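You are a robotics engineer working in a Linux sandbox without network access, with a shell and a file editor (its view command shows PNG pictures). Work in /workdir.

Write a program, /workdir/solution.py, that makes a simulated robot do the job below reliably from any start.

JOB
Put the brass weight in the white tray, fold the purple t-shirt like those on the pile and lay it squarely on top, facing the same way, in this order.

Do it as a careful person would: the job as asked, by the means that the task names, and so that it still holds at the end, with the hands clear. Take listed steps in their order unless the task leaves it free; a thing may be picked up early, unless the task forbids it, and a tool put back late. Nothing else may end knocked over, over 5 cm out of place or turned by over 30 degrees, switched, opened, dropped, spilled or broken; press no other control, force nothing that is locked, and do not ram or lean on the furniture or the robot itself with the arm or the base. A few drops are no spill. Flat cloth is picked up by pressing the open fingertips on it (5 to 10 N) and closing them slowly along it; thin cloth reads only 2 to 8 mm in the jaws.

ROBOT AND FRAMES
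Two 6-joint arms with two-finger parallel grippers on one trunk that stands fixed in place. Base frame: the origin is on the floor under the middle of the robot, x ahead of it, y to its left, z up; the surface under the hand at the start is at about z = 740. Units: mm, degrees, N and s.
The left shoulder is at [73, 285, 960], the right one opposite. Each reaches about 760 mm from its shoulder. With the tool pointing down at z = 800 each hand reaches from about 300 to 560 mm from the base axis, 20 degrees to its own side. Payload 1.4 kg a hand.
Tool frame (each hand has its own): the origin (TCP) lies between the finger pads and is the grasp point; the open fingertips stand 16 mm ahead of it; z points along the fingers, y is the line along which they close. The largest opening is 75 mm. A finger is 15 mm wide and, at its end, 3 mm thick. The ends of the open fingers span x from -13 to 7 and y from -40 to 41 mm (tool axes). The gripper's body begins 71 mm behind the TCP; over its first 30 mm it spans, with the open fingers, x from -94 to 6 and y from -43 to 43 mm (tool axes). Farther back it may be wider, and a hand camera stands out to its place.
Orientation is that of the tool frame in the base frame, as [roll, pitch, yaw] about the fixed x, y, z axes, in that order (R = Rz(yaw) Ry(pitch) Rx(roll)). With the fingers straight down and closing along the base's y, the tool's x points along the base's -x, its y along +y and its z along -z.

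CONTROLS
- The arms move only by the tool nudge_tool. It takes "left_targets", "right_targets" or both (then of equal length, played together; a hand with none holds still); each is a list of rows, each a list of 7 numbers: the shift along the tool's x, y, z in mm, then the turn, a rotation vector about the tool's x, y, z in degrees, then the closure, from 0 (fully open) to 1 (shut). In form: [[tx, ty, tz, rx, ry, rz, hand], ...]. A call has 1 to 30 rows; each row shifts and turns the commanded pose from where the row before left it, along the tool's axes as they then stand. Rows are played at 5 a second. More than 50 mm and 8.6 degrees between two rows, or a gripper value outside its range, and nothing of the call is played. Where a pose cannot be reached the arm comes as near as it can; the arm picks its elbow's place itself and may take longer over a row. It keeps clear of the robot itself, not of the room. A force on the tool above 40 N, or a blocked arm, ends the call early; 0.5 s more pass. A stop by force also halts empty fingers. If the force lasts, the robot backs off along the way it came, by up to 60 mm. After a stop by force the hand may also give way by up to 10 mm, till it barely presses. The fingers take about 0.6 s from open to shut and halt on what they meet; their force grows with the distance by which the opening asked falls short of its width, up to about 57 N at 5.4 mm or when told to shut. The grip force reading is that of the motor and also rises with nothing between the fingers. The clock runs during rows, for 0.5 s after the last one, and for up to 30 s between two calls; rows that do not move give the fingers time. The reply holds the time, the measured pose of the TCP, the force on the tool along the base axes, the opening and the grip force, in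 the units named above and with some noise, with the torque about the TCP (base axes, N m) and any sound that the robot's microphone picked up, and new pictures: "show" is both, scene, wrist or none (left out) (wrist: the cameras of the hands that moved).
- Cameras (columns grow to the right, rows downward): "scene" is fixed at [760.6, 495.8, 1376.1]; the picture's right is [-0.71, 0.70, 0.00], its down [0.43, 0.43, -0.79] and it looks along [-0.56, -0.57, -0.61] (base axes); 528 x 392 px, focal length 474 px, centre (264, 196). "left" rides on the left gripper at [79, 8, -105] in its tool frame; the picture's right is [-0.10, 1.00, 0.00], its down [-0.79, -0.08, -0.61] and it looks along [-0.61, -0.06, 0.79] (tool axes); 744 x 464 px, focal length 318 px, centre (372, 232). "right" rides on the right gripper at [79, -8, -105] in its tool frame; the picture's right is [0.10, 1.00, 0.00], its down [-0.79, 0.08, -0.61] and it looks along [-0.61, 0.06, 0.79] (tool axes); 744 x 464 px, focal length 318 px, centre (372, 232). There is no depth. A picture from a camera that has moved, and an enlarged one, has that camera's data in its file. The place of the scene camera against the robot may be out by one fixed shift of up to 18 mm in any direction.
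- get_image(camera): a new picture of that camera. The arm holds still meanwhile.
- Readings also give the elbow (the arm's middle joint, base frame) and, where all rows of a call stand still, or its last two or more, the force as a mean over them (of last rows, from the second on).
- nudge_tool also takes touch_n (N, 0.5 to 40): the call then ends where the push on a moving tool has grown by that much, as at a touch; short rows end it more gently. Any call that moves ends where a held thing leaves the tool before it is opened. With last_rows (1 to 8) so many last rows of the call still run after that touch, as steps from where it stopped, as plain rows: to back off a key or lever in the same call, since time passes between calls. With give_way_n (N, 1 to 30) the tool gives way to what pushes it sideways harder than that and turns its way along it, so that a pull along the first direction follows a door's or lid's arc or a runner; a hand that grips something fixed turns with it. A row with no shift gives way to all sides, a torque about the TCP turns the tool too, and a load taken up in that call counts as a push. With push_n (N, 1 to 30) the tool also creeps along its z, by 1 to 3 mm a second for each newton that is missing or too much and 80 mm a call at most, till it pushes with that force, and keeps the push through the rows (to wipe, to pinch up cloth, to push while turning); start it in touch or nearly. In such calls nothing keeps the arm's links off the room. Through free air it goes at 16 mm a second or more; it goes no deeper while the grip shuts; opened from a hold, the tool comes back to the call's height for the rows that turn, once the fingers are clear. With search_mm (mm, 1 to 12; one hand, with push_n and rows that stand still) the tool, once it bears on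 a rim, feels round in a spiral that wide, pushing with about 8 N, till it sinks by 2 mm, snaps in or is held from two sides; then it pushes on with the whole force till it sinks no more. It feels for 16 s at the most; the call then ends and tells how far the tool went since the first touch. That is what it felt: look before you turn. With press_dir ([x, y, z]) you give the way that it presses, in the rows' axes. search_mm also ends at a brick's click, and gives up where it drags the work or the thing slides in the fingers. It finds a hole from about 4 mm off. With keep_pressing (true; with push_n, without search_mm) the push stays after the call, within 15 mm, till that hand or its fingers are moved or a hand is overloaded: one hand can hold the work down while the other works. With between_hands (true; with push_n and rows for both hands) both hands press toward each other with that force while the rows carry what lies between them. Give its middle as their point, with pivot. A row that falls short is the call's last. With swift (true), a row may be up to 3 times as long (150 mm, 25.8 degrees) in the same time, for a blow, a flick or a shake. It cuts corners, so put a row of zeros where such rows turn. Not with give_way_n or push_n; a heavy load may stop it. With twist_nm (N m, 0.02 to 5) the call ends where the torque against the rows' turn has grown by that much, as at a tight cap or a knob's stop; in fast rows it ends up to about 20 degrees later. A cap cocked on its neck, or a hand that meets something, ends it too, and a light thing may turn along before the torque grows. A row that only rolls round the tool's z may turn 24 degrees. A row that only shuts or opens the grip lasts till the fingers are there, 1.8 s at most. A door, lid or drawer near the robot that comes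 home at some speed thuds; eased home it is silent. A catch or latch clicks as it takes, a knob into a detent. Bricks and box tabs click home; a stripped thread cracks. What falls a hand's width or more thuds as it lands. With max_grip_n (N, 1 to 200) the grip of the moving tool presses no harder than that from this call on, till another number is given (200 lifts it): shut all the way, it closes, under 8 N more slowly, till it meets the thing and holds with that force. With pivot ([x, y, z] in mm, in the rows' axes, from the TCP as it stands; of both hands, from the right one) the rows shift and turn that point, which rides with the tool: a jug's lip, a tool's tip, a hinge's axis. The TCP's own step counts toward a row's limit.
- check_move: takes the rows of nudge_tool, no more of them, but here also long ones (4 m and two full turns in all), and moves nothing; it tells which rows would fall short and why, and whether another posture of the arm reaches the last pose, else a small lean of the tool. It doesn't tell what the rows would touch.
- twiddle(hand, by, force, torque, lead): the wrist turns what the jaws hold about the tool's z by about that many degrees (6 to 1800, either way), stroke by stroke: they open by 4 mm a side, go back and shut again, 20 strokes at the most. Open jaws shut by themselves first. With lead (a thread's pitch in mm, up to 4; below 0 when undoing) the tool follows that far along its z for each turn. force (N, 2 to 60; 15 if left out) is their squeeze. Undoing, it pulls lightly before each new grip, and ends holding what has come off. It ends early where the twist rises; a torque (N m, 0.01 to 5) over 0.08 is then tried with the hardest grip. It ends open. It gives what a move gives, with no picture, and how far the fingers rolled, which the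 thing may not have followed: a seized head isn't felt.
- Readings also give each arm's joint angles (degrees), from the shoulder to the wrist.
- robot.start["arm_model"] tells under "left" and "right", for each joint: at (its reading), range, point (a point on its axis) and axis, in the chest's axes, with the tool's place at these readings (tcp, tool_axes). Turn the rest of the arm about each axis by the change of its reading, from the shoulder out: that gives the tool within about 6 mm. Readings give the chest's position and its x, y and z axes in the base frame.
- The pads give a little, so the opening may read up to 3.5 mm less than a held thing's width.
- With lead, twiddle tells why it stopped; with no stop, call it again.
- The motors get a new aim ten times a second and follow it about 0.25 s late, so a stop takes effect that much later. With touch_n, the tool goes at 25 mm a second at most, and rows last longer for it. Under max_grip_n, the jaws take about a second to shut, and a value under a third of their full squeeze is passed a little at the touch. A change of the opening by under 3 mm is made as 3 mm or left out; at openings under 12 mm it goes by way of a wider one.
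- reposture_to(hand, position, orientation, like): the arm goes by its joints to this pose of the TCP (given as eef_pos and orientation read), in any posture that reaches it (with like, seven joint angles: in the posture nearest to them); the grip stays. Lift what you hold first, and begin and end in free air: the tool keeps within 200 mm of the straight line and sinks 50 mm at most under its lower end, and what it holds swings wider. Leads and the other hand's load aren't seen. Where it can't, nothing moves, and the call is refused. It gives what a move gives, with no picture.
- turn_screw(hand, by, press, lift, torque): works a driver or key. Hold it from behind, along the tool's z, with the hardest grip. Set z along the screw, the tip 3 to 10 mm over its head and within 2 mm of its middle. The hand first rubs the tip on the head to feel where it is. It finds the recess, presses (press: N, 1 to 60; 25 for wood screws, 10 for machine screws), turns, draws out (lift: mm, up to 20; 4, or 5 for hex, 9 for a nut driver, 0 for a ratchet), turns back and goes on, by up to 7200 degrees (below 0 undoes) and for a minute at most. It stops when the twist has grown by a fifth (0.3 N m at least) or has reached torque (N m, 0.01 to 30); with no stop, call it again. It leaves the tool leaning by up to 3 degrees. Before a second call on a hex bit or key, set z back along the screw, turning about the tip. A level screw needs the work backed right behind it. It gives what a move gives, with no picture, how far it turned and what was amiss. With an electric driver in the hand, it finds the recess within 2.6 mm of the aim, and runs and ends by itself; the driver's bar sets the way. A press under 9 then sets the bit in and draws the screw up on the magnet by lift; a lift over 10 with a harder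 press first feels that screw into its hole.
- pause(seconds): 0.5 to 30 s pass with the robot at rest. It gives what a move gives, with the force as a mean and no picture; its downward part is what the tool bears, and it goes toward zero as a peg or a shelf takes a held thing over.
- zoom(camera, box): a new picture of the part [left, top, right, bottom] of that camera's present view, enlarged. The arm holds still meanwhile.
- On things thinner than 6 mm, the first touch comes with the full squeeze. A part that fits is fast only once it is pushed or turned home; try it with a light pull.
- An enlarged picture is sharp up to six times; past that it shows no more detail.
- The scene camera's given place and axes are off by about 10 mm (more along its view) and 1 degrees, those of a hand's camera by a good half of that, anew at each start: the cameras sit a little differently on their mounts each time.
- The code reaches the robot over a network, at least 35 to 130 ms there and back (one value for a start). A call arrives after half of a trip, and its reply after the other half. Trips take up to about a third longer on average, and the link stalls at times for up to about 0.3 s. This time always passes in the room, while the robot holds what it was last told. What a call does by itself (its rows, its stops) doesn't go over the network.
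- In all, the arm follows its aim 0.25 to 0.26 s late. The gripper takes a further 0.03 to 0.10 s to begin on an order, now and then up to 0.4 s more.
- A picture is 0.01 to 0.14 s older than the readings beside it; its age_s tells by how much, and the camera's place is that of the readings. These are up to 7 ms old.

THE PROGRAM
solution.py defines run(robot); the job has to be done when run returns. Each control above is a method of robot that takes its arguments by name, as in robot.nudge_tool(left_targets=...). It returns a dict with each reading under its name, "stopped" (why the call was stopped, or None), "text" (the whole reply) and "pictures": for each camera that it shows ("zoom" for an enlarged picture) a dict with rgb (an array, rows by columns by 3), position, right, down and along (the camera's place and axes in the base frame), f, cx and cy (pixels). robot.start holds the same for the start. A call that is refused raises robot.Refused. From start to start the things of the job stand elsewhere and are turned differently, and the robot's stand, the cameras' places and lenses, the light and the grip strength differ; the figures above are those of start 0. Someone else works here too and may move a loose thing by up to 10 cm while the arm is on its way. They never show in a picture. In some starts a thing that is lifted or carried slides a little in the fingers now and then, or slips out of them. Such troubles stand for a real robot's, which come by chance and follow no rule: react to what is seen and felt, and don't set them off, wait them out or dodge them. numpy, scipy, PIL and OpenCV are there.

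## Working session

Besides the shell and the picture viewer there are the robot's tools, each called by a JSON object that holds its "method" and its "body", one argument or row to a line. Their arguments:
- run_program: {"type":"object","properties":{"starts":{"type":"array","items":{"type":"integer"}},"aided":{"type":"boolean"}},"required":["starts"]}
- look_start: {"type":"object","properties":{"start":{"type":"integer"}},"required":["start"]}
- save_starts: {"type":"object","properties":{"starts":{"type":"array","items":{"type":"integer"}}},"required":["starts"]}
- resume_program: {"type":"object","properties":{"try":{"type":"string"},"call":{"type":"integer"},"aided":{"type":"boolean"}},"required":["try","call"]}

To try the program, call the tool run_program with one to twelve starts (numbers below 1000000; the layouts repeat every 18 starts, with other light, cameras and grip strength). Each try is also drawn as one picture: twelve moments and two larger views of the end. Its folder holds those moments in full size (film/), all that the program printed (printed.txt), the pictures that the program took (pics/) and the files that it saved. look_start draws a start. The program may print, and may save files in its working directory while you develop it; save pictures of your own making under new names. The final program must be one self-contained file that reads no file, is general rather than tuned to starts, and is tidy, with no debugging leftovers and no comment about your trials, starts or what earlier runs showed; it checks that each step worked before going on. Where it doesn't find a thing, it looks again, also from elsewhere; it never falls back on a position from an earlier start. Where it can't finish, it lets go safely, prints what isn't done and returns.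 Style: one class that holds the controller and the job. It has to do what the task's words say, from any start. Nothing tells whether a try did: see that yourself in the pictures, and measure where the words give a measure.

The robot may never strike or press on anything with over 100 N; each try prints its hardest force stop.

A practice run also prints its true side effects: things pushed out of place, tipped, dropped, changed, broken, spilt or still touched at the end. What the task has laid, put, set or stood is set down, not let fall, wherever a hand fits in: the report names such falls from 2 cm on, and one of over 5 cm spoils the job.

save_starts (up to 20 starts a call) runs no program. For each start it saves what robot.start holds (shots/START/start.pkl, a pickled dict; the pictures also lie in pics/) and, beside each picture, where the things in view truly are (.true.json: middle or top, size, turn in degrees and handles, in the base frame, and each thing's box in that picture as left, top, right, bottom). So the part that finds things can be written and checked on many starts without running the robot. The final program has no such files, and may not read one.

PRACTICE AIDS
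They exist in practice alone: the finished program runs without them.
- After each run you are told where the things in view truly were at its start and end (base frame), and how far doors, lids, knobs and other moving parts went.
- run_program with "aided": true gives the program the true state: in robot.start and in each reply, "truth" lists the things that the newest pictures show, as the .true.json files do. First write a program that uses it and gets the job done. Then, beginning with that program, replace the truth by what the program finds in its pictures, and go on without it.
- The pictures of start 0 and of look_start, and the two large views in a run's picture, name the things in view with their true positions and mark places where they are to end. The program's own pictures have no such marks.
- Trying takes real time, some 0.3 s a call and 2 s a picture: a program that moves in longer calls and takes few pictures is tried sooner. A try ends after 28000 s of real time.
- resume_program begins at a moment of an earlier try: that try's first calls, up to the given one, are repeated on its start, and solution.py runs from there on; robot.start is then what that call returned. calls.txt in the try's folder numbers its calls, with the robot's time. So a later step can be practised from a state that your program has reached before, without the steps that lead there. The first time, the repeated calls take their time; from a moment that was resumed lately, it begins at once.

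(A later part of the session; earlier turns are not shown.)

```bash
                             (place(strip, 75, -75, TABLE + 240), pointing_down(15, 0))]})
        self.mark('strip')
        seen = self.find("pile", self.see_pile, map(self.look, (LEFT, "scene")))
        self.note('pile', seen, self.pile)  #DEV
        yaw = self.pile[2] if abs(seen[2] - self.pile[2]) < 8 else seen[2]
        self.pile = np.r_[(place(seen, PILE_MIDDLE, 0, 0) - about_z(yaw) @ X * PILE_MIDDLE)[:2], yaw]
        for camera in (RIGHT, "scene"):
            view = self.look(camera)
            pose, score = rough_pose(view, STRIP, range(-16, 17, 4), strip)
            pose, points = fine_pose(view, STRIP, pose)
            sides = [points[(abs(points[:, 0] - 215) < 195) & (abs(points[:, 1] - 88 * side) < 32)] for side in (1, -1)]
            self.note('strip', camera, score, view['fit'], [len(s) for s in sides])  #DEV
            if pose is not None and score > 0.5 and min(map(len, sides)) > 20:
                halves = []
                for sign, side in zip((1, -1), sides):
                    edge = least_squares(lambda line: np.polyval(line, side[:, 0]) - side[:, 1], [0, 88 * sign],
                                         loss="cauchy", f_scale=3).x
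                    halves.append([(along, np.polyval(edge, along)) for along in (0, 432)]
                                  + [(along, sign * across) for along, across in NECK[1:]])
                self.note('edges', np.array([h[:2] for h in halves])[..., 1].ravel())  #DEV
                return pose, garment(halves[0], STRIP["rim_z"], STRIP["print_z"], halves[1])
        raise RuntimeError("the shirt's sides did not fold under")

    def take_half_line(self, strip, shape):
        """Pinch both edges of the strip halfway along it, through both layers."""
        def gauge_for(outward):
            def gauge(view, attempt):
                seen, _ = fine_pose(view, shape, strip, 260, touching=True)
                inset = edge_beyond(view, outward)
                along = 0 if seen is None else P['half'] - within(seen, view["apex"])[0]
                across = 0 if inset is None else inset - P['inset'] - 2 * attempt
                self.note('gauge', outward[1] > 0, along, inset, seen is not None and within(seen, view["apex"]), view["fit"])  #DEV
                return 0.7 * along * about_z(strip[2]) @ X + across * outward
            return gauge

        grips = {}
        for hand, ends, lean in ((LEFT, shape["outline"][:-3:-1], 22), (RIGHT, shape["outline"][:2], 32)):
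            outward = about_z(strip[2]) @ Y * SIDE[hand]
            point = place(strip, P['half'], np.interp(P['half'], *ends.T), TABLE) - (P['inset'] + 4 * SIDE[hand]) * outward
            grips[hand] = point, self.stance(hand, point - 8 * outward, strip[2] - 85 * SIDE[hand], lean, 12), gauge_for(outward)
        self.pinch(grips, P['op2'], 4, 4.6)

    def lay_on_pile(self, strip):
        """Lift the strip by its half line, which folds it, and lay it on the pile from the collar backward."""
        tips = {hand: self.measured(hand)[0] for hand in HANDS}
        rotations = {hand: about_z(-strip[2]) @ self.aim[hand][1] for hand in HANDS}
        middle = np.r_[(tips[LEFT] + tips[RIGHT])[:2] / 2, strip[2]]
        half_span = within(middle, tips[LEFT])[1] + P['pull'] / 2
        pile = np.r_[place(self.pile, PILE_MIDDLE, 0, 0)[:2], self.pile[2]]

        def pair(pose, *stages):
            return {hand: [(place(pose, along, half_span * SIDE[hand], z),
                            about_z(pose[2]) @ turn(-SIDE[hand] * P['roll'] * (z > 850) * X) @ rotations[hand])
                           for along, z in stages] for hand in HANDS}

        land = dict(J=[(100, 185), (-10, 110)], D=[(140, 180), (60, 140), (-20, 85)])[P['land']]
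        done = (self.move(pair(middle, (0, TABLE + 120), (0, TABLE + 296)), speed=150) and self.mark('h2')
                and self.move(pair(pile, (P['over'], PILE_TOP + 255), *[(P['over'], PILE_TOP + 215)] * 3)) and self.mark('over')
                and self.move(pair(pile, *[(a, PILE_TOP + z) for a, z in land], (P['end'], PILE_TOP + 26)), speed=120))
        if not done:
            raise RuntimeError("the shirt slipped on its way to the pile")
        self.set_opening(HANDS, 30, 1)
        back = about_z(pile[2]) @ -X
        self.travel({hand: [(tip - 25 * rotation[:, 2] + 10 * back,), (tip + [-20, 40 * SIDE[hand], 90],)]
                     for hand, (tip, rotation, _) in self.aim.items()})

    def check_pile(self):
        self.travel({LEFT: [(place(self.pile, 260, 150, PILE_TOP + 160), pointing_down(-30, 15), 75),
                            (place(self.pile, 290, 0, PILE_TOP + 190), pointing_down(self.pile[2], -10))],
                     RIGHT: [(place(self.pile, 260, -200, PILE_TOP + 160), pointing_down(40, 20), 75),
                             (np.array([330, -350, TABLE + 200]), pointing_down(0))]})
        self.mark('end')
        self.look(LEFT)

    def let_go(self):
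        """Set down whatever is held and take the hands away."""

    def mark(self, tag):  #DEV
        return True  #DEV

    def note(self, *a):  #DEV
        pass  #DEV

    def work(self):
        self.calibrate_cameras()
        self.pile = self.find("pile", self.see_pile, self.views(LEFT, (400, 120)))
        self.park(RIGHT)
        self.put_weight_in_tray()
        strip, shape = self.measure_strip(self.fold_sides())
        self.take_half_line(strip, shape)
        self.lay_on_pile(strip)
        self.check_pile()


def run(robot):
    ShirtFolder(robot).work()
EOF
cat > dev/pt.py <<'EOF'
import sys,time; sys.path.insert(0,'/workdir/dev')
from lay import layout,thing,pickle
from job import *
import types
np.set_printoptions(precision=1,suppress=True,linewidth=200)
S={}
t=time.process_time()
for k in list(range(18))+list(range(1000,1018)):
    st=pickle.load(open(f'/workdir/shots/{k}/start.pkl','rb')); T=layout(k%18)
    sh=thing(T,'purple t-shirt')[0]; pl=max(thing(T,'folded purple t-shirt'),key=lambda o:o['centre'][2])
    tru={'shirt':[sh['corners'][0][0],sh['centre'][1],0],'pile':[*pl['centre'][:2],pl['yaw']+90],'tray':thing(T,'white tray')[0]['centre'],'weight':thing(T,'brass weight')[0]['centre']}
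    f=ShirtFolder(types.SimpleNamespace(start=st,get_image=lambda camera:st))
    for cam,os_ in(('scene','pile shirt tray weight'),('left','pile tray weight'),('right','shirt weight')):
        v=f.look(cam)
        for o in os_.split():
            r=getattr(f,'see_'+o)(v)
            if r is None: S.setdefault('none '+cam+' '+o,[]).append(k); continue
            if o=='pile':
                if cam=='scene': f.pile=r
                r=np.r_[place(r,340,0,0)[:2],r[2]]
            e=r-tru[o]
            if abs(e).max()>45: print(k,cam,o,e)
            S.setdefault(cam+' '+o,[]).append(np.r_[e,v['fit'][0][3:],v['fit'][1:],v['score']*10] if o in('pile','shirt') else e)
print(time.process_time()-t)
for n,v in S.items():
    v=np.array(v)
    if 'none' in n: print(n,v)
    else: print(n,v.mean(0),v.std(0),v.min(0),v.max(0))
EOF
python dev/pt.py
```

```text
0 left weight [  9.1 232.7  29. ]
1 scene weight [ 83. 216.  29.]
2 right weight [  8.9 188.   29. ]
3 scene weight [148.7 234.9  29. ]
6 left weight [ 80.6 182.6  29. ]
9 scene weight [-61.1 214.3  29. ]
11 scene weight [ -6.7 208.5  29. ]
12 left weight [ 67.1 199.   29. ]
15 right weight [  3.5 203.1  29. ]
16 scene weight [ 40.2 231.4  29. ]
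1003 left weight [ 47.2 203.2  29. ]Traceback (most recent call last):
  File "/workdir/dev/pt.py", line 16, in <module>
    r=getattr(f,'see_'+o)(v)
  File "/workdir/dev/job.py", line 472, in see_weight
    and (z == floor or (abs(within(self.pile, middle) - [PILE_MIDDLE, 0]) < [112, 92]).all())]
                            ~~~~~~^^^^^^^^^^^^^^^^^^^
  File "/workdir/dev/job.py", line 58, in within
    return (points[..., :2] - pose[:2]) @ about_z(pose[2])[:2, :2]
                              ~~~~^^^^
TypeError: 'NoneType' object is not subscriptable
```

```bash
cd /workdir; cat dev/job.py
```

```text
"""Put the brass weight in the tray, fold the t-shirt and lay it on the pile.

The shirt lies face up. It is lifted by its left fold line and laid down in a Z, which turns both
sides under and leaves a strip. The strip is lifted by its middle, which halves it, and is laid on
the pile. Lengths are in mm and angles in degrees; a pose on the table is (x, y, yaw).
"""
import cv2
import numpy as np
from scipy.optimize import least_squares
from scipy.spatial.transform import Rotation

LEFT, RIGHT = HANDS = ("left", "right")
SIDE = {LEFT: 1, RIGHT: -1}
X, Y, Z = np.eye(3)
FLAT = np.array([1.0, 1.0, 0.0])

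ARM_BASE = {hand: np.array([60.0, 300.0 * SIDE[hand], 960.0]) for hand in HANDS}
TIP = np.array([0.0, 0.0, 12.0])  # the point that is steered, in the tool frame
APEX = np.array([3.0, 0.0, 16.0])  # the fingers' end as the hand camera sees it
HAND_HULL = np.array([[80, 0, -105, 22], [0, 0, 12, 10]]  # spheres: x, y, z, radius
                     + [[x, y, z, 0] for x in (-94, 10) for y in (-50, 50) for z in (-70, -100)], float)
STAND_FRONT, STAND_TOP = 164.0, 880.0
TABLE, PILE_TOP, TRAY_FLOOR = 740.0, 790.0, 752.0

# Left halves of the outlines: along the shirt from the hem, and across it from the middle.
NECK = [(430, 94), (442, 66), (452, 54), (441, 39), (435, 15)]
BODY = [(0, 166.5), (270, 167), (253, 206), (345, 256), (415, 132)]
PRINT_AT = 280.0
PILE_MIDDLE = 340.0

P = dict(uh=62, us=86, hem_right=92, neck_right=98, el=25, er=25, slack=4, half=215, inset=16, op2=70, pull=26, roll=0,
         over=150, end=-100, op1=34, land='J')


def turn(vector):
    return Rotation.from_rotvec(np.asarray(vector, float), degrees=True).as_matrix()


def turn_between(first, second):
    return Rotation.from_matrix(first.T @ second).as_rotvec(degrees=True)


def about_z(angle):
    return turn(angle * Z)


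def heading(vector):
    return np.degrees(np.arctan2(vector[1], vector[0]))


def place(pose, along, across, z):
    """A point of a thing that lies at pose, in the base frame."""
    return np.array([pose[0], pose[1], 0.0]) + about_z(pose[2]) @ [along, across, z]


def within(pose, points):
    """Base-frame points as (along, across) of a thing that lies at pose."""
    return (points[..., :2] - pose[:2]) @ about_z(pose[2])[:2, :2]


def pointing_down(yaw, ahead=0.0, aside=0.0):
    """Tool rotation with the fingers down, leaning ahead along yaw and aside to its left."""
    angles = np.stack(np.broadcast_arrays(yaw, aside, -np.asarray(ahead)), -1).astype(float)
    return Rotation.from_euler("ZXY", angles, degrees=True).as_matrix() @ np.diag([-1.0, 1.0, -1.0])


def leeway(hand, tip, rotation):
    """How far tool poses stay from the joint limits, from full stretch and from the robot's stand."""
    tcp = tip - rotation @ TIP
    x, z = rotation[..., 0], rotation[..., 2]
    wrist = tcp - 166.3 * z - 44 * x - ARM_BASE[hand]
    swing = np.arctan2(wrist[..., 1], wrist[..., 0])
    cos, sin = np.cos(swing), np.sin(swing)
    pitch = np.arctan2(-z[..., 2], z[..., 0] * cos + z[..., 1] * sin)
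    out = np.hypot(wrist[..., 0], wrist[..., 1]) - 20 - 74 * np.cos(pitch)
    up = wrist[..., 2] + 74 * np.sin(pitch)
    span, upper, fore = np.hypot(out, up), 264.0, 252.24
    elbow = np.degrees(np.arccos(np.clip((span**2 - upper**2 - fore**2) / (2 * upper * fore), -1, 1))) + 13.76
    shoulder = np.degrees(np.arctan2(out, up)
                          - np.arccos(np.clip((span**2 + upper**2 - fore**2) / (2 * upper * span), -1, 1)))
    nod = np.degrees(pitch) - shoulder - elbow + 90
    wag = np.degrees(np.arcsin(np.clip(z[..., 1] * cos - z[..., 0] * sin, -1, 1)))
    level = -np.stack([np.sin(pitch) * cos, np.sin(pitch) * sin, np.cos(pitch)], -1)
    roll = np.degrees(np.arctan2((np.cross(level, x) * z).sum(-1), (level * x).sum(-1)))
    hull = tcp[..., None, :] + np.einsum("...ij,kj->...ki", rotation, HAND_HULL[:, :3])
    clear = (np.maximum(hull[..., 0] - STAND_FRONT, hull[..., 2] - STAND_TOP) - HAND_HULL[:, 3]).min(-1)
    return np.min([clear, 514 - span, 175 - elbow, 118 - shoulder, shoulder + 88,
                   88 - abs(nod), 88 - abs(wag), 118 - abs(roll)], axis=0)


def reachable(hand, tip, rotation, need):
    """The rotation, leaned away from the shoulder as little as reaching tip takes."""
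    leans = np.arange(-30.0, 95.0)
    options = turn(leans[:, None] * (about_z(heading(tip - ARM_BASE[hand])) @ -Y)) @ rotation
    return options[np.argmin(abs(leans) + 100 * np.maximum(need - leeway(hand, tip, options), 0))]


def project(view, points):
    rays = points - view["position"]
    depth = np.maximum(rays @ view["along"], 1e-3)[..., None]
    return view["f"] * np.stack([rays @ view["right"], rays @ view["down"]], -1) / depth + [view["cx"], view["cy"]]


def on_plane(view, pixels, z):
    rays = (pixels - [view["cx"], view["cy"]]) / view["f"] @ [view["right"], view["down"]] + view["along"]
    return view["position"] + rays * (z - view["position"][2]) / np.minimum(rays[..., 2:], -1e-3)


def sample(view, image, points):
    pixels = np.clip(project(view, points) - 0.5, -9, 9999).astype(np.float32)
    return cv2.remap(image.astype(np.float32), pixels[..., 0], pixels[..., 1], cv2.INTER_LINEAR)


def table_grid(z, step):
    x, y = np.mgrid[120:960:step, -840:640:step].astype(float)
    return np.dstack([x, y, np.full(x.shape, z)])


def grown(mask, by):
    return cv2.dilate(mask.astype(np.uint8), np.ones((2 * by + 1, 2 * by + 1), np.uint8)) > 0


def border(inner, outer, by):
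    """Pixels on the edge of one mask that lie next to another."""
    rows, columns = np.nonzero(inner & grown(~inner, 1) & grown(outer, by))
    return np.c_[columns, rows] + 0.5


def tints(rgb):
    """Logarithms of red to green, of blue to green and of green."""
    red, green, blue = cv2.split(np.log(cv2.GaussianBlur(rgb.astype(np.float32), (0, 0), 1.0) + 8))
    return np.dstack([red - green, blue - green, green])


def wood_tint(picture):
    """The table's colour in a picture, against which that camera's other colours are judged."""
    seen = sample(picture, tints(picture["rgb"]), table_grid(TABLE, 10)[17:]).reshape(-1, 3)
    warm = seen[(seen[:, 0] > 0) & (seen[:, 1] < -0.1)]
    return np.median(warm[warm[:, 2] > np.percentile(warm[:, 2], 90) - 0.6], axis=0)


def colour_masks(rgb, wood):
    red, blue, light = cv2.split(tints(rgb) - wood)
    purple = (red > 0.1) & (blue > 0.15) & (red + blue > 0.55)
    brass = (blue < -0.3) & (red < -0.42 * blue) & (rgb[..., 0] < 245)
    orange = ~brass & ~purple & (red - blue > 0.4) & (light > -0.9)
    board = (blue - red > 0.6) & (red < -0.2) & (light > -1.1)
    table = (abs(red) < 0.16) & (abs(blue) < 0.2) & (light > -0.9)
    white = (abs(red + 0.19) < 0.09) & (abs(blue - 0.28) < 0.14) & (light > -0.6)
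    return dict(purple=purple, brass=brass, orange=orange, cloth=purple | orange, ground=board | table, white=white)


def patches(view, mask, z, close):
    """The patches of a mask as seen from above: (middle, width, length, area, share of ground around)."""
    step = 2
    grid = table_grid(z, step)
    solid = ~grown(~grown(sample(view, mask, grid) > 0.5, close), close)
    ground = sample(view, view["ground"] | view["purple"], grid)
    count, labels, stats, _ = cv2.connectedComponentsWithStats(solid.astype(np.uint8))
    for label in range(1, count):
        area = stats[label, cv2.CC_STAT_AREA] * step**2
        if area > 300:
            patch = labels == label
            middle, size, _ = cv2.minAreaRect(grid[patch][:, :2].astype(np.float32))
            yield np.array([*middle, z]), min(size), max(size), area, ground[grown(patch, 9) & ~grown(patch, 4)].mean()


def garment(left_half, rim_z, print_z, right_half=None):
    """A shape to look for: its outline and the heights of that outline and of the print."""
    left = np.array(left_half, float)
    right = left * [1, -1] if right_half is None else np.array(right_half, float)
    return dict(outline=np.vstack([right, left[::-1]]), rim_z=rim_z, print_z=print_z)


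SHIRT = garment(BODY + NECK, TABLE + 2, TABLE + 2)
STRIP = garment([(0, 88), (432, 88)] + NECK[1:], TABLE + 5, TABLE + 10)
PILE = garment([(226, 82), (240, 91), (300, 94)] + NECK, PILE_TOP - 18, PILE_TOP - 4)


def outline_offsets(outline, points):
    """Signed distances of points from an outline, and its outward normals there."""
    sides = np.roll(outline, -1, axis=0) - outline
    lengths = np.linalg.norm(sides, axis=1)
    sides /= lengths[:, None]
    gaps = points[:, None] - outline
    gaps -= np.clip((gaps * sides).sum(-1), 0, lengths)[..., None] * sides
    nearest = (gaps**2).sum(-1).argmin(1)
    gap, normals = gaps[np.arange(len(points)), nearest], sides[nearest, ::-1] * [1, -1]
    return np.linalg.norm(gap, axis=1) * np.sign((gap * normals).sum(1)), normals


def print_offsets(points, teeth):
    """Radial distances of points from the edge of the printed cogwheel."""
    along, across = (points - [PRINT_AT, 0]).T
    return np.hypot(along, across) - 55 - teeth * np.cos(12 * np.arctan2(across, along))


def rough_pose(view, shape, yaws, near=None):
    """The pose at which a shape covers the cloth in a view best, and a score that is about 1 or more for a match."""
    step = 6
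    grid = table_grid(shape["print_z"], step)
    cloth = sample(view, 1.0 * view["cloth"] - view["ground"], grid)
    orange = sample(view, view["orange"], grid)
    middle = np.array([shape["outline"][:, 0].mean(), 0.0])
    half = int(np.linalg.norm(shape["outline"] - middle, axis=1).max() / step) + 10
    allowed = True if near is None else np.linalg.norm(within(near, grid) - middle, axis=-1) < 130
    best = (-np.inf,)
    for yaw in yaws:
        rotation = about_z(yaw)[:2, :2]
        inside, disc = np.zeros((2, 2 * half + 1, 2 * half + 1), np.float32)
        cells = (np.vstack([shape["outline"], [PRINT_AT, 0]]) - middle) @ rotation.T / step + half
        cells = np.round(cells[:, ::-1]).astype(np.int32)
        cv2.fillPoly(inside, [cells[:-1]], 1)
        cv2.circle(disc, cells[-1].tolist(), 60 // step, 3, -1)
        score = allowed * sum(cv2.filter2D(image, -1, kernel, borderType=cv2.BORDER_CONSTANT)
                              for image, kernel in ((cloth, 2 * inside - grown(inside, 9)), (orange, disc)))
        cell = np.unravel_index(score.argmax(), score.shape)
        best = max(best, (score[cell] / inside.sum(), *(grid[cell][:2] - rotation @ middle), yaw))
    return np.array(best[1:]), best[0]


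def fine_pose(view, shape, pose, radius=600.0, touching=False):
    """Fit a shape to the edges in a view, together with the camera's error in tilt and height.

    Gives the pose, or None if too few edges agree, and the cloth's edge points in the shape's frame.
    """
    pivot = view.get("apex", place(pose, PRINT_AT, 0, TABLE))
    lift = pivot[2] - TABLE - 2 if touching else 0.0
    doubt = np.array([40, 40, 15] + ([3, 3, 1 if touching else 4] if "apex" in view else [0.3, 0.3, 2]))

    def local(guess, pixels, z):
        tilt = turn([guess[3], guess[4], 0])
        camera = dict(view, position=pivot + tilt @ (view["position"] - pivot),
                      **{axis: tilt @ view[axis] for axis in ("right", "down", "along")})
        return within(guess, on_plane(camera, pixels, shape[z] + lift + guess[5]))

    def close_by(pixels):
        pixels = pixels[np.linalg.norm((on_plane(view, pixels, shape["rim_z"] + lift) - pivot)[:, :2], axis=1) < radius]
        return pixels[::len(pixels) // 400 + 1]

    def errors(guess, rim, cog, teeth):
        return np.r_[outline_offsets(shape["outline"], local(guess, rim, "rim_z"))[0],
                     0.5 * print_offsets(local(guess, cog, "print_z"), teeth), 6 * (guess - prior) / doubt]

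    edges = close_by(border(view["cloth"], view["ground"], 5))
    cogs = close_by(border(view["orange"], view["purple"], 3))
    guess = prior = np.r_[pose, 0, 0, 0]
    for gate, teeth in ((45, 0), (22, 0), (10, 5.5)):
        points = local(guess, edges, "rim_z")
        offsets, normals = outline_offsets(shape["outline"], points)
        usable = abs(offsets) < gate
        if shape is PILE:  # on its near sides, the pile's flank hides the edge of its top
            usable &= ((within(guess, view["position"]) - points) * normals).sum(1) < 0
        cog = cogs[abs(print_offsets(local(guess, cogs, "print_z"), 0)) < gate + 6]
        guess = least_squares(errors, guess, args=(edges[usable], cog, teeth),
                              loss="soft_l1", f_scale=gate / 5, max_nfev=12).x
    view["fit"] = guess, usable.sum(), len(cog)  #DEV
    return guess[:3] if usable.sum() + len(cog) / 2 >= 50 else None, local(guess, edges, "rim_z")


def edge_beyond(view, outward):
    """How far the cloth reaches beyond the fingertips that rest on it, or None if no edge is seen."""
    steps = np.arange(60, -45, -0.5)
    points = view["apex"] + steps[:, None, None] * outward + np.linspace(-14, 14, 9)[:, None] * np.cross(Z, outward)
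    cloth = sample(view, view["cloth"], points).mean(1) > 0.5
    edges = steps[:-1][cloth[1:] & ~cloth[:-1]]
    return edges[np.argmin(abs(edges - 15))] if len(edges) else None


class ShirtFolder:
    def __init__(self, robot):
        self.robot = robot
        self.readings = robot.start
        pictures = robot.start["pictures"]
        self.aim = {hand: (*self.measured(hand), self.width(hand)) for hand in HANDS}
        self.wood = {camera: wood_tint(picture) for camera, picture in pictures.items()}
        self.apex_seen = {}  # the fingers' end in each hand camera's axes
        for hand in HANDS:
            tip, rotation = self.measured(hand)
            apex = tip + rotation @ (APEX - TIP)
            self.apex_seen[hand] = self.axes(pictures[hand]) @ (apex - pictures[hand]["position"])
        self.mount_error = {hand: np.zeros(3) for hand in HANDS}
        self.pile = None

    # Moving

    def measured(self, hand):
        rotation = Rotation.from_euler("xyz", self.readings[hand + "_orientation"], degrees=True).as_matrix()
        return self.readings[hand + "_eef_pos"] + rotation @ TIP, rotation

    def width(self, hand):
        return self.readings[hand + "_gripper_width"]

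    def plan(self, ways, speed, need):
        """Cut the hands' waypoints into rows: for each row, its waypoint's number and each hand's aim."""
        rows, last = [], {hand: self.aim[hand] for hand in ways}
        for number, goals in enumerate(zip(*ways.values())):
            legs = {}
            for hand, goal in zip(ways, goals):
                tip, rotation, opening = (old if new is None else new
                                          for old, new in zip(last[hand], (*goal, None, None)))
                rotation = reachable(hand, tip, rotation, need)
                legs[hand] = (*last[hand][:2], tip - last[hand][0], turn_between(last[hand][1], rotation), opening)
            least = max(max(np.linalg.norm(leg[2]) * 5 / speed, np.linalg.norm(leg[3]) / 7.2) for leg in legs.values())
            for count in range(max(1, int(np.ceil(least))), 90):
< truncated lines 307-530 >
...OR * Z
                self.set_weight_down(hand, goal)
                self.rise(hand)
            else:
                self.rise(hand, 60)
            if hand == RIGHT:
                self.park(RIGHT)
            else:
                view = self.look(hand)
                tray, spot = self.see_tray(view), self.see_weight(view, TRAY_FLOOR)
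                if tray is not None and spot is not None and np.linalg.norm((spot - tray) * FLAT) < 42:
                    return
        raise RuntimeError("the weight could not be put in the tray")

    def park(self, *hands):
        self.travel({hand: [(np.array([330, 380 * SIDE[hand] - 70, TABLE + 200]), pointing_down(0), 75)]
                     for hand in hands})

    # The shirt

    def press(self, points, opening):
        """Lift the open fingertips a little and press them on the cloth at these points."""
        for _ in range(2):
            ways = {hand: [(self.aim[hand][0] * FLAT + (TABLE + 28) * Z, None, opening)]
                    + [(point * FLAT + (TABLE + z) * Z,) for z in (28, 18, 10, 3, -3, -9)]
                    for hand, point in points.items()}
            if self.move(ways, speed=100):
                return
        raise RuntimeError("the fingers met something above the cloth")

    def pinch(self, grips, opening, tolerance, least):
        """Pinch up the cloth. grips gives each hand's point, rotation and gauge, which tells from a view
        how the pressed fingertips have to shift."""
        if any(rotation is None for _, rotation, _ in grips.values()):
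            raise RuntimeError("the shirt is out of reach")
        self.travel({hand: [(point + 90 * Z, rotation, opening), (point + 28 * Z,)]
                     for hand, (point, rotation, _) in grips.items()})
        points = {hand: 2 * grip[0] - self.measured(hand)[0] for hand, grip in grips.items()}
        for attempt in range(4):
            unsure = dict(points)
            for _ in range(4):
                self.press(unsure, opening)
                shifts = {hand: grips[hand][2](self.look(hand), attempt) for hand in unsure}
                unsure = {hand: points[hand] + 0.9 * shift for hand, shift in shifts.items()
                          if tolerance < np.linalg.norm(shift) < 70}
                if not unsure:
                    break
                points.update(unsure)
            # A slight bob makes each step of the closing last one row.
            openings = [*np.arange(opening - 6, 11.9, -6), 0, 0, 0]
            self.move({hand: [(self.aim[hand][0] - 0.3 * (i % 2) * Z, None, width)
                              for i, width in enumerate(openings, 1)] for hand in points})
            points = {hand: point for hand, point in points.items() if self.thickness(hand) < least / (1 + attempt // 2)}
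            if not points:
                return
            self.move({hand: [(self.aim[hand][0] + 22 * Z,), (None, None, opening)] for hand in points})
        raise RuntimeError("the cloth could not be pinched up")

    def thickness(self, hand):
        """The thickness of the cloth in the jaws, with the pads' give added."""
        return self.width(hand) + self.readings[hand + "_grip_force"] / 40 if self.holds(hand) else 0.0

    def pinch_shirt(self, hand, pose, target, inward, rotation, radius):
        """Pinch the spread shirt at a point of its own frame; gives where it was taken."""
        taken = np.array(target, float)

        def gauge(view, attempt):
            seen, _ = fine_pose(view, SHIRT, pose, radius, touching=True)
            if seen is None:
                return np.zeros(3)
            taken[:] = within(seen, view["apex"])
            self.note('gauge', hand, taken, view["fit"])  #DEV
            return (place(seen, target[0] + 4 * attempt * inward, target[1], 0) - view["apex"]) * FLAT

        self.pinch({hand: (place(pose, *target, TABLE), rotation, gauge)}, P['op1'], 5, 2.8)
        return taken

    def find_shirt(self):
        """Find the spread shirt from above its hem, and draw the hem closer if the left hand can't reach it."""
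        shirt = self.find("shirt", self.see_shirt, self.views(RIGHT, (380, -300)))
        for _ in range(4):
            corner = place(shirt, 40, 135, TABLE)
            yaw = heading(corner - ARM_BASE[LEFT])
            self.travel({LEFT: [(np.array([320, 0, TABLE + 150]), pointing_down(yaw, 10), 14), (corner + 110 * Z,)]})
            shirt = self.find("shirt", self.see_shirt, map(self.look, (LEFT, "scene", RIGHT)))
            hem = place(shirt, 28, P['uh'] - 12, TABLE)
            if self.stance(LEFT, hem, heading(hem - ARM_BASE[LEFT])) is not None:
                return shirt
            corner = place(shirt, 25, 135, TABLE)
            rotation = self.stance(LEFT, corner, yaw)
            if rotation is None:
                break
            self.travel({LEFT: [(corner + 30 * Z, rotation, 20)]})
            self.press({LEFT: corner}, 20)
            self.move({LEFT: [(self.aim[LEFT][0] + about_z(shirt[2]) @ [-8, 50, 0],)]}, speed=60)
            self.rise(LEFT)
        raise RuntimeError("the shirt is out of reach")

    def take_fold_line(self, shirt):
        """Take the hem with the left hand and the shoulder with the right.

        Gives for each hand the point of the shirt that it holds and its yaw against the shirt.
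        """
        yaw = heading(place(shirt, 25, P['uh'], 0) - ARM_BASE[LEFT])
        target = (10 + 16 * abs(np.sin(np.radians(yaw - shirt[2]))), P['uh'])
        point = place(shirt, *target, TABLE)
        hem = self.pinch_shirt(LEFT, shirt, target, 1, self.stance(LEFT, point, yaw), 400)

        # Drawing the hem in brings the shoulder within the right hand's reach and makes room for that arm.
        hold = np.array([245, max(point[1] + 60, -150), TABLE + 90])
        swing = heading(place(shirt, 415, P['uh'], 0) - hold)
        self.travel({LEFT: [(point + 34 * Z,), (hold, turn(-50 * X) @ pointing_down(yaw + swing - shirt[2]))],
                     RIGHT: [(None,), (np.array([450, -380, TABLE + 190]), pointing_down(10, 10), 14)]}, speed=150)
        drawn = self.find("shirt", self.see_shirt, map(self.look, (RIGHT, "scene")))
        target = (412, P['us'])
        point = place(drawn, *target, TABLE)
        right_yaw = (drawn[2] + heading(point - ARM_BASE[RIGHT])) / 2
        self.travel({RIGHT: [(point + 90 * Z, pointing_down(right_yaw))]})
        closer, _ = fine_pose(self.look(RIGHT), SHIRT, drawn, 190)
        drawn = drawn if closer is None else closer
        rotation = self.stance(RIGHT, place(drawn, *target, TABLE), right_yaw, freedom=10)
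        shoulder = self.pinch_shirt(RIGHT, drawn, target, -1, rotation, 150)
        return {LEFT: (hem, yaw - shirt[2]), RIGHT: (shoulder, right_yaw - drawn[2])}

    def fold_sides(self):
        """Fold the spread shirt into a strip beside the pile; gives about where the strip lies."""
        shirt = self.find_shirt()
        held = self.take_fold_line(shirt)
        pile_edge = min(place(self.pile, along, -117, 0)[1] for along in (226, 455))
        strip = np.array([np.clip(shirt[0] - 50, 260, 305), min(pile_edge, -45) - 90, 0.0])
        reach = {LEFT: held[LEFT][0][1] + P['hem_right'], RIGHT: held[RIGHT][0][1] + P['neck_right']}
        extra = {LEFT: P['el'], RIGHT: P['er']}

        def line(*stages):
            """Waypoints by the share of the way back to the right fold, the added height and the lean."""
            ways = {hand: [] for hand in HANDS}
            for back, share, rise, lean in stages:
                for hand, ((along, across), yaw) in held.items():
                    tip = place(strip, along - P['slack'] * (hand == RIGHT), across - back * (reach[hand] + extra[hand]),
                                TABLE + 16 + share * (reach[hand] - 16) + rise)
                    if hand == LEFT:
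                        rotation = turn(-lean * X) @ pointing_down(max(yaw, np.interp(lean, [0, 70], [yaw, -25])), 8)
                    else:
                        rotation = reachable(hand, tip, pointing_down(yaw, 0, 20 * back), 8)
                        tip[2] += max(0, TABLE + 38 - (tip + rotation @ (HAND_HULL[0, :3] - TIP))[2])
                    ways[hand].append((tip, rotation))
            return ways

        done = (self.move({LEFT: [(self.aim[LEFT][0] + 30 * Z,)], RIGHT: [(self.aim[RIGHT][0] + 110 * Z,)]})
                and self.move(line(*[(0, 1, 182, 55)] * 3)) and self.mark('top')
                and self.move(line((0.5, 1, 100, 66), (1, 1, 0, 68)), speed=150) and self.mark('rev')
                and self.move(line(*[(part, part, 0, 30 + 38 * part) for part in (0.75, 0.5, 0.25, 0)]), speed=150))
        if not done:
            raise RuntimeError("the shirt slipped while its sides were folded")
        self.set_opening(HANDS, 30, 1)
        self.travel({LEFT: [(self.aim[LEFT][0] + [0, 30, 70],)], RIGHT: [(self.aim[RIGHT][0] + [0, 10, 70],)]})
        return strip

    def measure_strip(self, strip):
        """Look down on the strip and on the pile. Gives the strip's pose and its shape as it came out."""
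        above_pile = place(self.pile, PILE_MIDDLE - 40, 0, PILE_TOP + 110)
        self.travel({LEFT: [(place(strip, 110, 170, TABLE + 200), pointing_down(-35, 20), 75),
                            (above_pile, pointing_down(self.pile[2] - 15))],
                     RIGHT: [(place(strip, 170, -110, TABLE + 220), pointing_down(15, 20), 75),
                             (place(strip, 75, -75, TABLE + 240), pointing_down(15, 0))]})
        self.mark('strip')
        seen = self.find("pile", self.see_pile, map(self.look, (LEFT, "scene")))
        self.note('pile', seen, self.pile)  #DEV
        yaw = self.pile[2] if abs(seen[2] - self.pile[2]) < 8 else seen[2]
        self.pile = np.r_[(place(seen, PILE_MIDDLE, 0, 0) - about_z(yaw) @ X * PILE_MIDDLE)[:2], yaw]
        for camera in (RIGHT, "scene"):
            view = self.look(camera)
            pose, score = rough_pose(view, STRIP, range(-16, 17, 4), strip)
            pose, points = fine_pose(view, STRIP, pose)
            sides = [points[(abs(points[:, 0] - 215) < 195) & (abs(points[:, 1] - 88 * side) < 32)] for side in (1, -1)]
            self.note('strip', camera, score, view['fit'], [len(s) for s in sides])  #DEV
            if pose is not None and score > 0.5 and min(map(len, sides)) > 20:
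                halves = []
                for sign, side in zip((1, -1), sides):
                    edge = least_squares(lambda line: np.polyval(line, side[:, 0]) - side[:, 1], [0, 88 * sign],
                                         loss="cauchy", f_scale=3).x
                    halves.append([(along, np.polyval(edge, along)) for along in (0, 432)]
                                  + [(along, sign * across) for along, across in NECK[1:]])
                self.note('edges', np.array([h[:2] for h in halves])[..., 1].ravel())  #DEV
                return pose, garment(halves[0], STRIP["rim_z"], STRIP["print_z"], halves[1])
        raise RuntimeError("the shirt's sides did not fold under")

    def take_half_line(self, strip, shape):
        """Pinch both edges of the strip halfway along it, through both layers."""
        def gauge_for(outward):
            def gauge(view, attempt):
                seen, _ = fine_pose(view, shape, strip, 260, touching=True)
                inset = edge_beyond(view, outward)
                along = 0 if seen is None else P['half'] - within(seen, view["apex"])[0]
                across = 0 if inset is None else inset - P['inset'] - 2 * attempt
                self.note('gauge', outward[1] > 0, along, inset, seen is not None and within(seen, view["apex"]), view["fit"])  #DEV
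                return 0.7 * along * about_z(strip[2]) @ X + across * outward
            return gauge

        grips = {}
        for hand, ends, lean in ((LEFT, shape["outline"][:-3:-1], 22), (RIGHT, shape["outline"][:2], 32)):
            outward = about_z(strip[2]) @ Y * SIDE[hand]
            point = place(strip, P['half'], np.interp(P['half'], *ends.T), TABLE) - (P['inset'] + 4 * SIDE[hand]) * outward
            grips[hand] = point, self.stance(hand, point - 8 * outward, strip[2] - 85 * SIDE[hand], lean, 12), gauge_for(outward)
        self.pinch(grips, P['op2'], 4, 4.6)

    def lay_on_pile(self, strip):
        """Lift the strip by its half line, which folds it, and lay it on the pile from the collar backward."""
        tips = {hand: self.measured(hand)[0] for hand in HANDS}
        rotations = {hand: about_z(-strip[2]) @ self.aim[hand][1] for hand in HANDS}
        middle = np.r_[(tips[LEFT] + tips[RIGHT])[:2] / 2, strip[2]]
        half_span = within(middle, tips[LEFT])[1] + P['pull'] / 2
        pile = np.r_[place(self.pile, PILE_MIDDLE, 0, 0)[:2], self.pile[2]]

        def pair(pose, *stages):
            return {hand: [(place(pose, along, half_span * SIDE[hand], z),
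                            about_z(pose[2]) @ turn(-SIDE[hand] * P['roll'] * (z > 850) * X) @ rotations[hand])
                           for along, z in stages] for hand in HANDS}

        land = dict(J=[(100, 185), (-10, 110)], D=[(140, 180), (60, 140), (-20, 85)])[P['land']]
        done = (self.move(pair(middle, (0, TABLE + 120), (0, TABLE + 296)), speed=150) and self.mark('h2')
                and self.move(pair(pile, (P['over'], PILE_TOP + 255), *[(P['over'], PILE_TOP + 215)] * 3)) and self.mark('over')
                and self.move(pair(pile, *[(a, PILE_TOP + z) for a, z in land], (P['end'], PILE_TOP + 26)), speed=120))
        if not done:
            raise RuntimeError("the shirt slipped on its way to the pile")
        self.set_opening(HANDS, 30, 1)
        back = about_z(pile[2]) @ -X
        self.travel({hand: [(tip - 25 * rotation[:, 2] + 10 * back,), (tip + [-20, 40 * SIDE[hand], 90],)]
                     for hand, (tip, rotation, _) in self.aim.items()})

    def check_pile(self):
        self.travel({LEFT: [(place(self.pile, 260, 150, PILE_TOP + 160), pointing_down(-30, 15), 75),
                            (place(self.pile, 290, 0, PILE_TOP + 190), pointing_down(self.pile[2], -10))],
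                     RIGHT: [(place(self.pile, 260, -200, PILE_TOP + 160), pointing_down(40, 20), 75),
                             (np.array([330, -350, TABLE + 200]), pointing_down(0))]})
        self.mark('end')
        self.look(LEFT)

    def let_go(self):
        """Set down whatever is held and take the hands away."""

    def mark(self, tag):  #DEV
        return True  #DEV

    def note(self, *a):  #DEV
        pass  #DEV

    def work(self):
        self.calibrate_cameras()
        self.pile = self.find("pile", self.see_pile, self.views(LEFT, (400, 120)))
        self.park(RIGHT)
        self.put_weight_in_tray()
        strip, shape = self.measure_strip(self.fold_sides())
        self.take_half_line(strip, shape)
        self.lay_on_pile(strip)
        self.check_pile()


def run(robot):
    ShirtFolder(robot).work()
```

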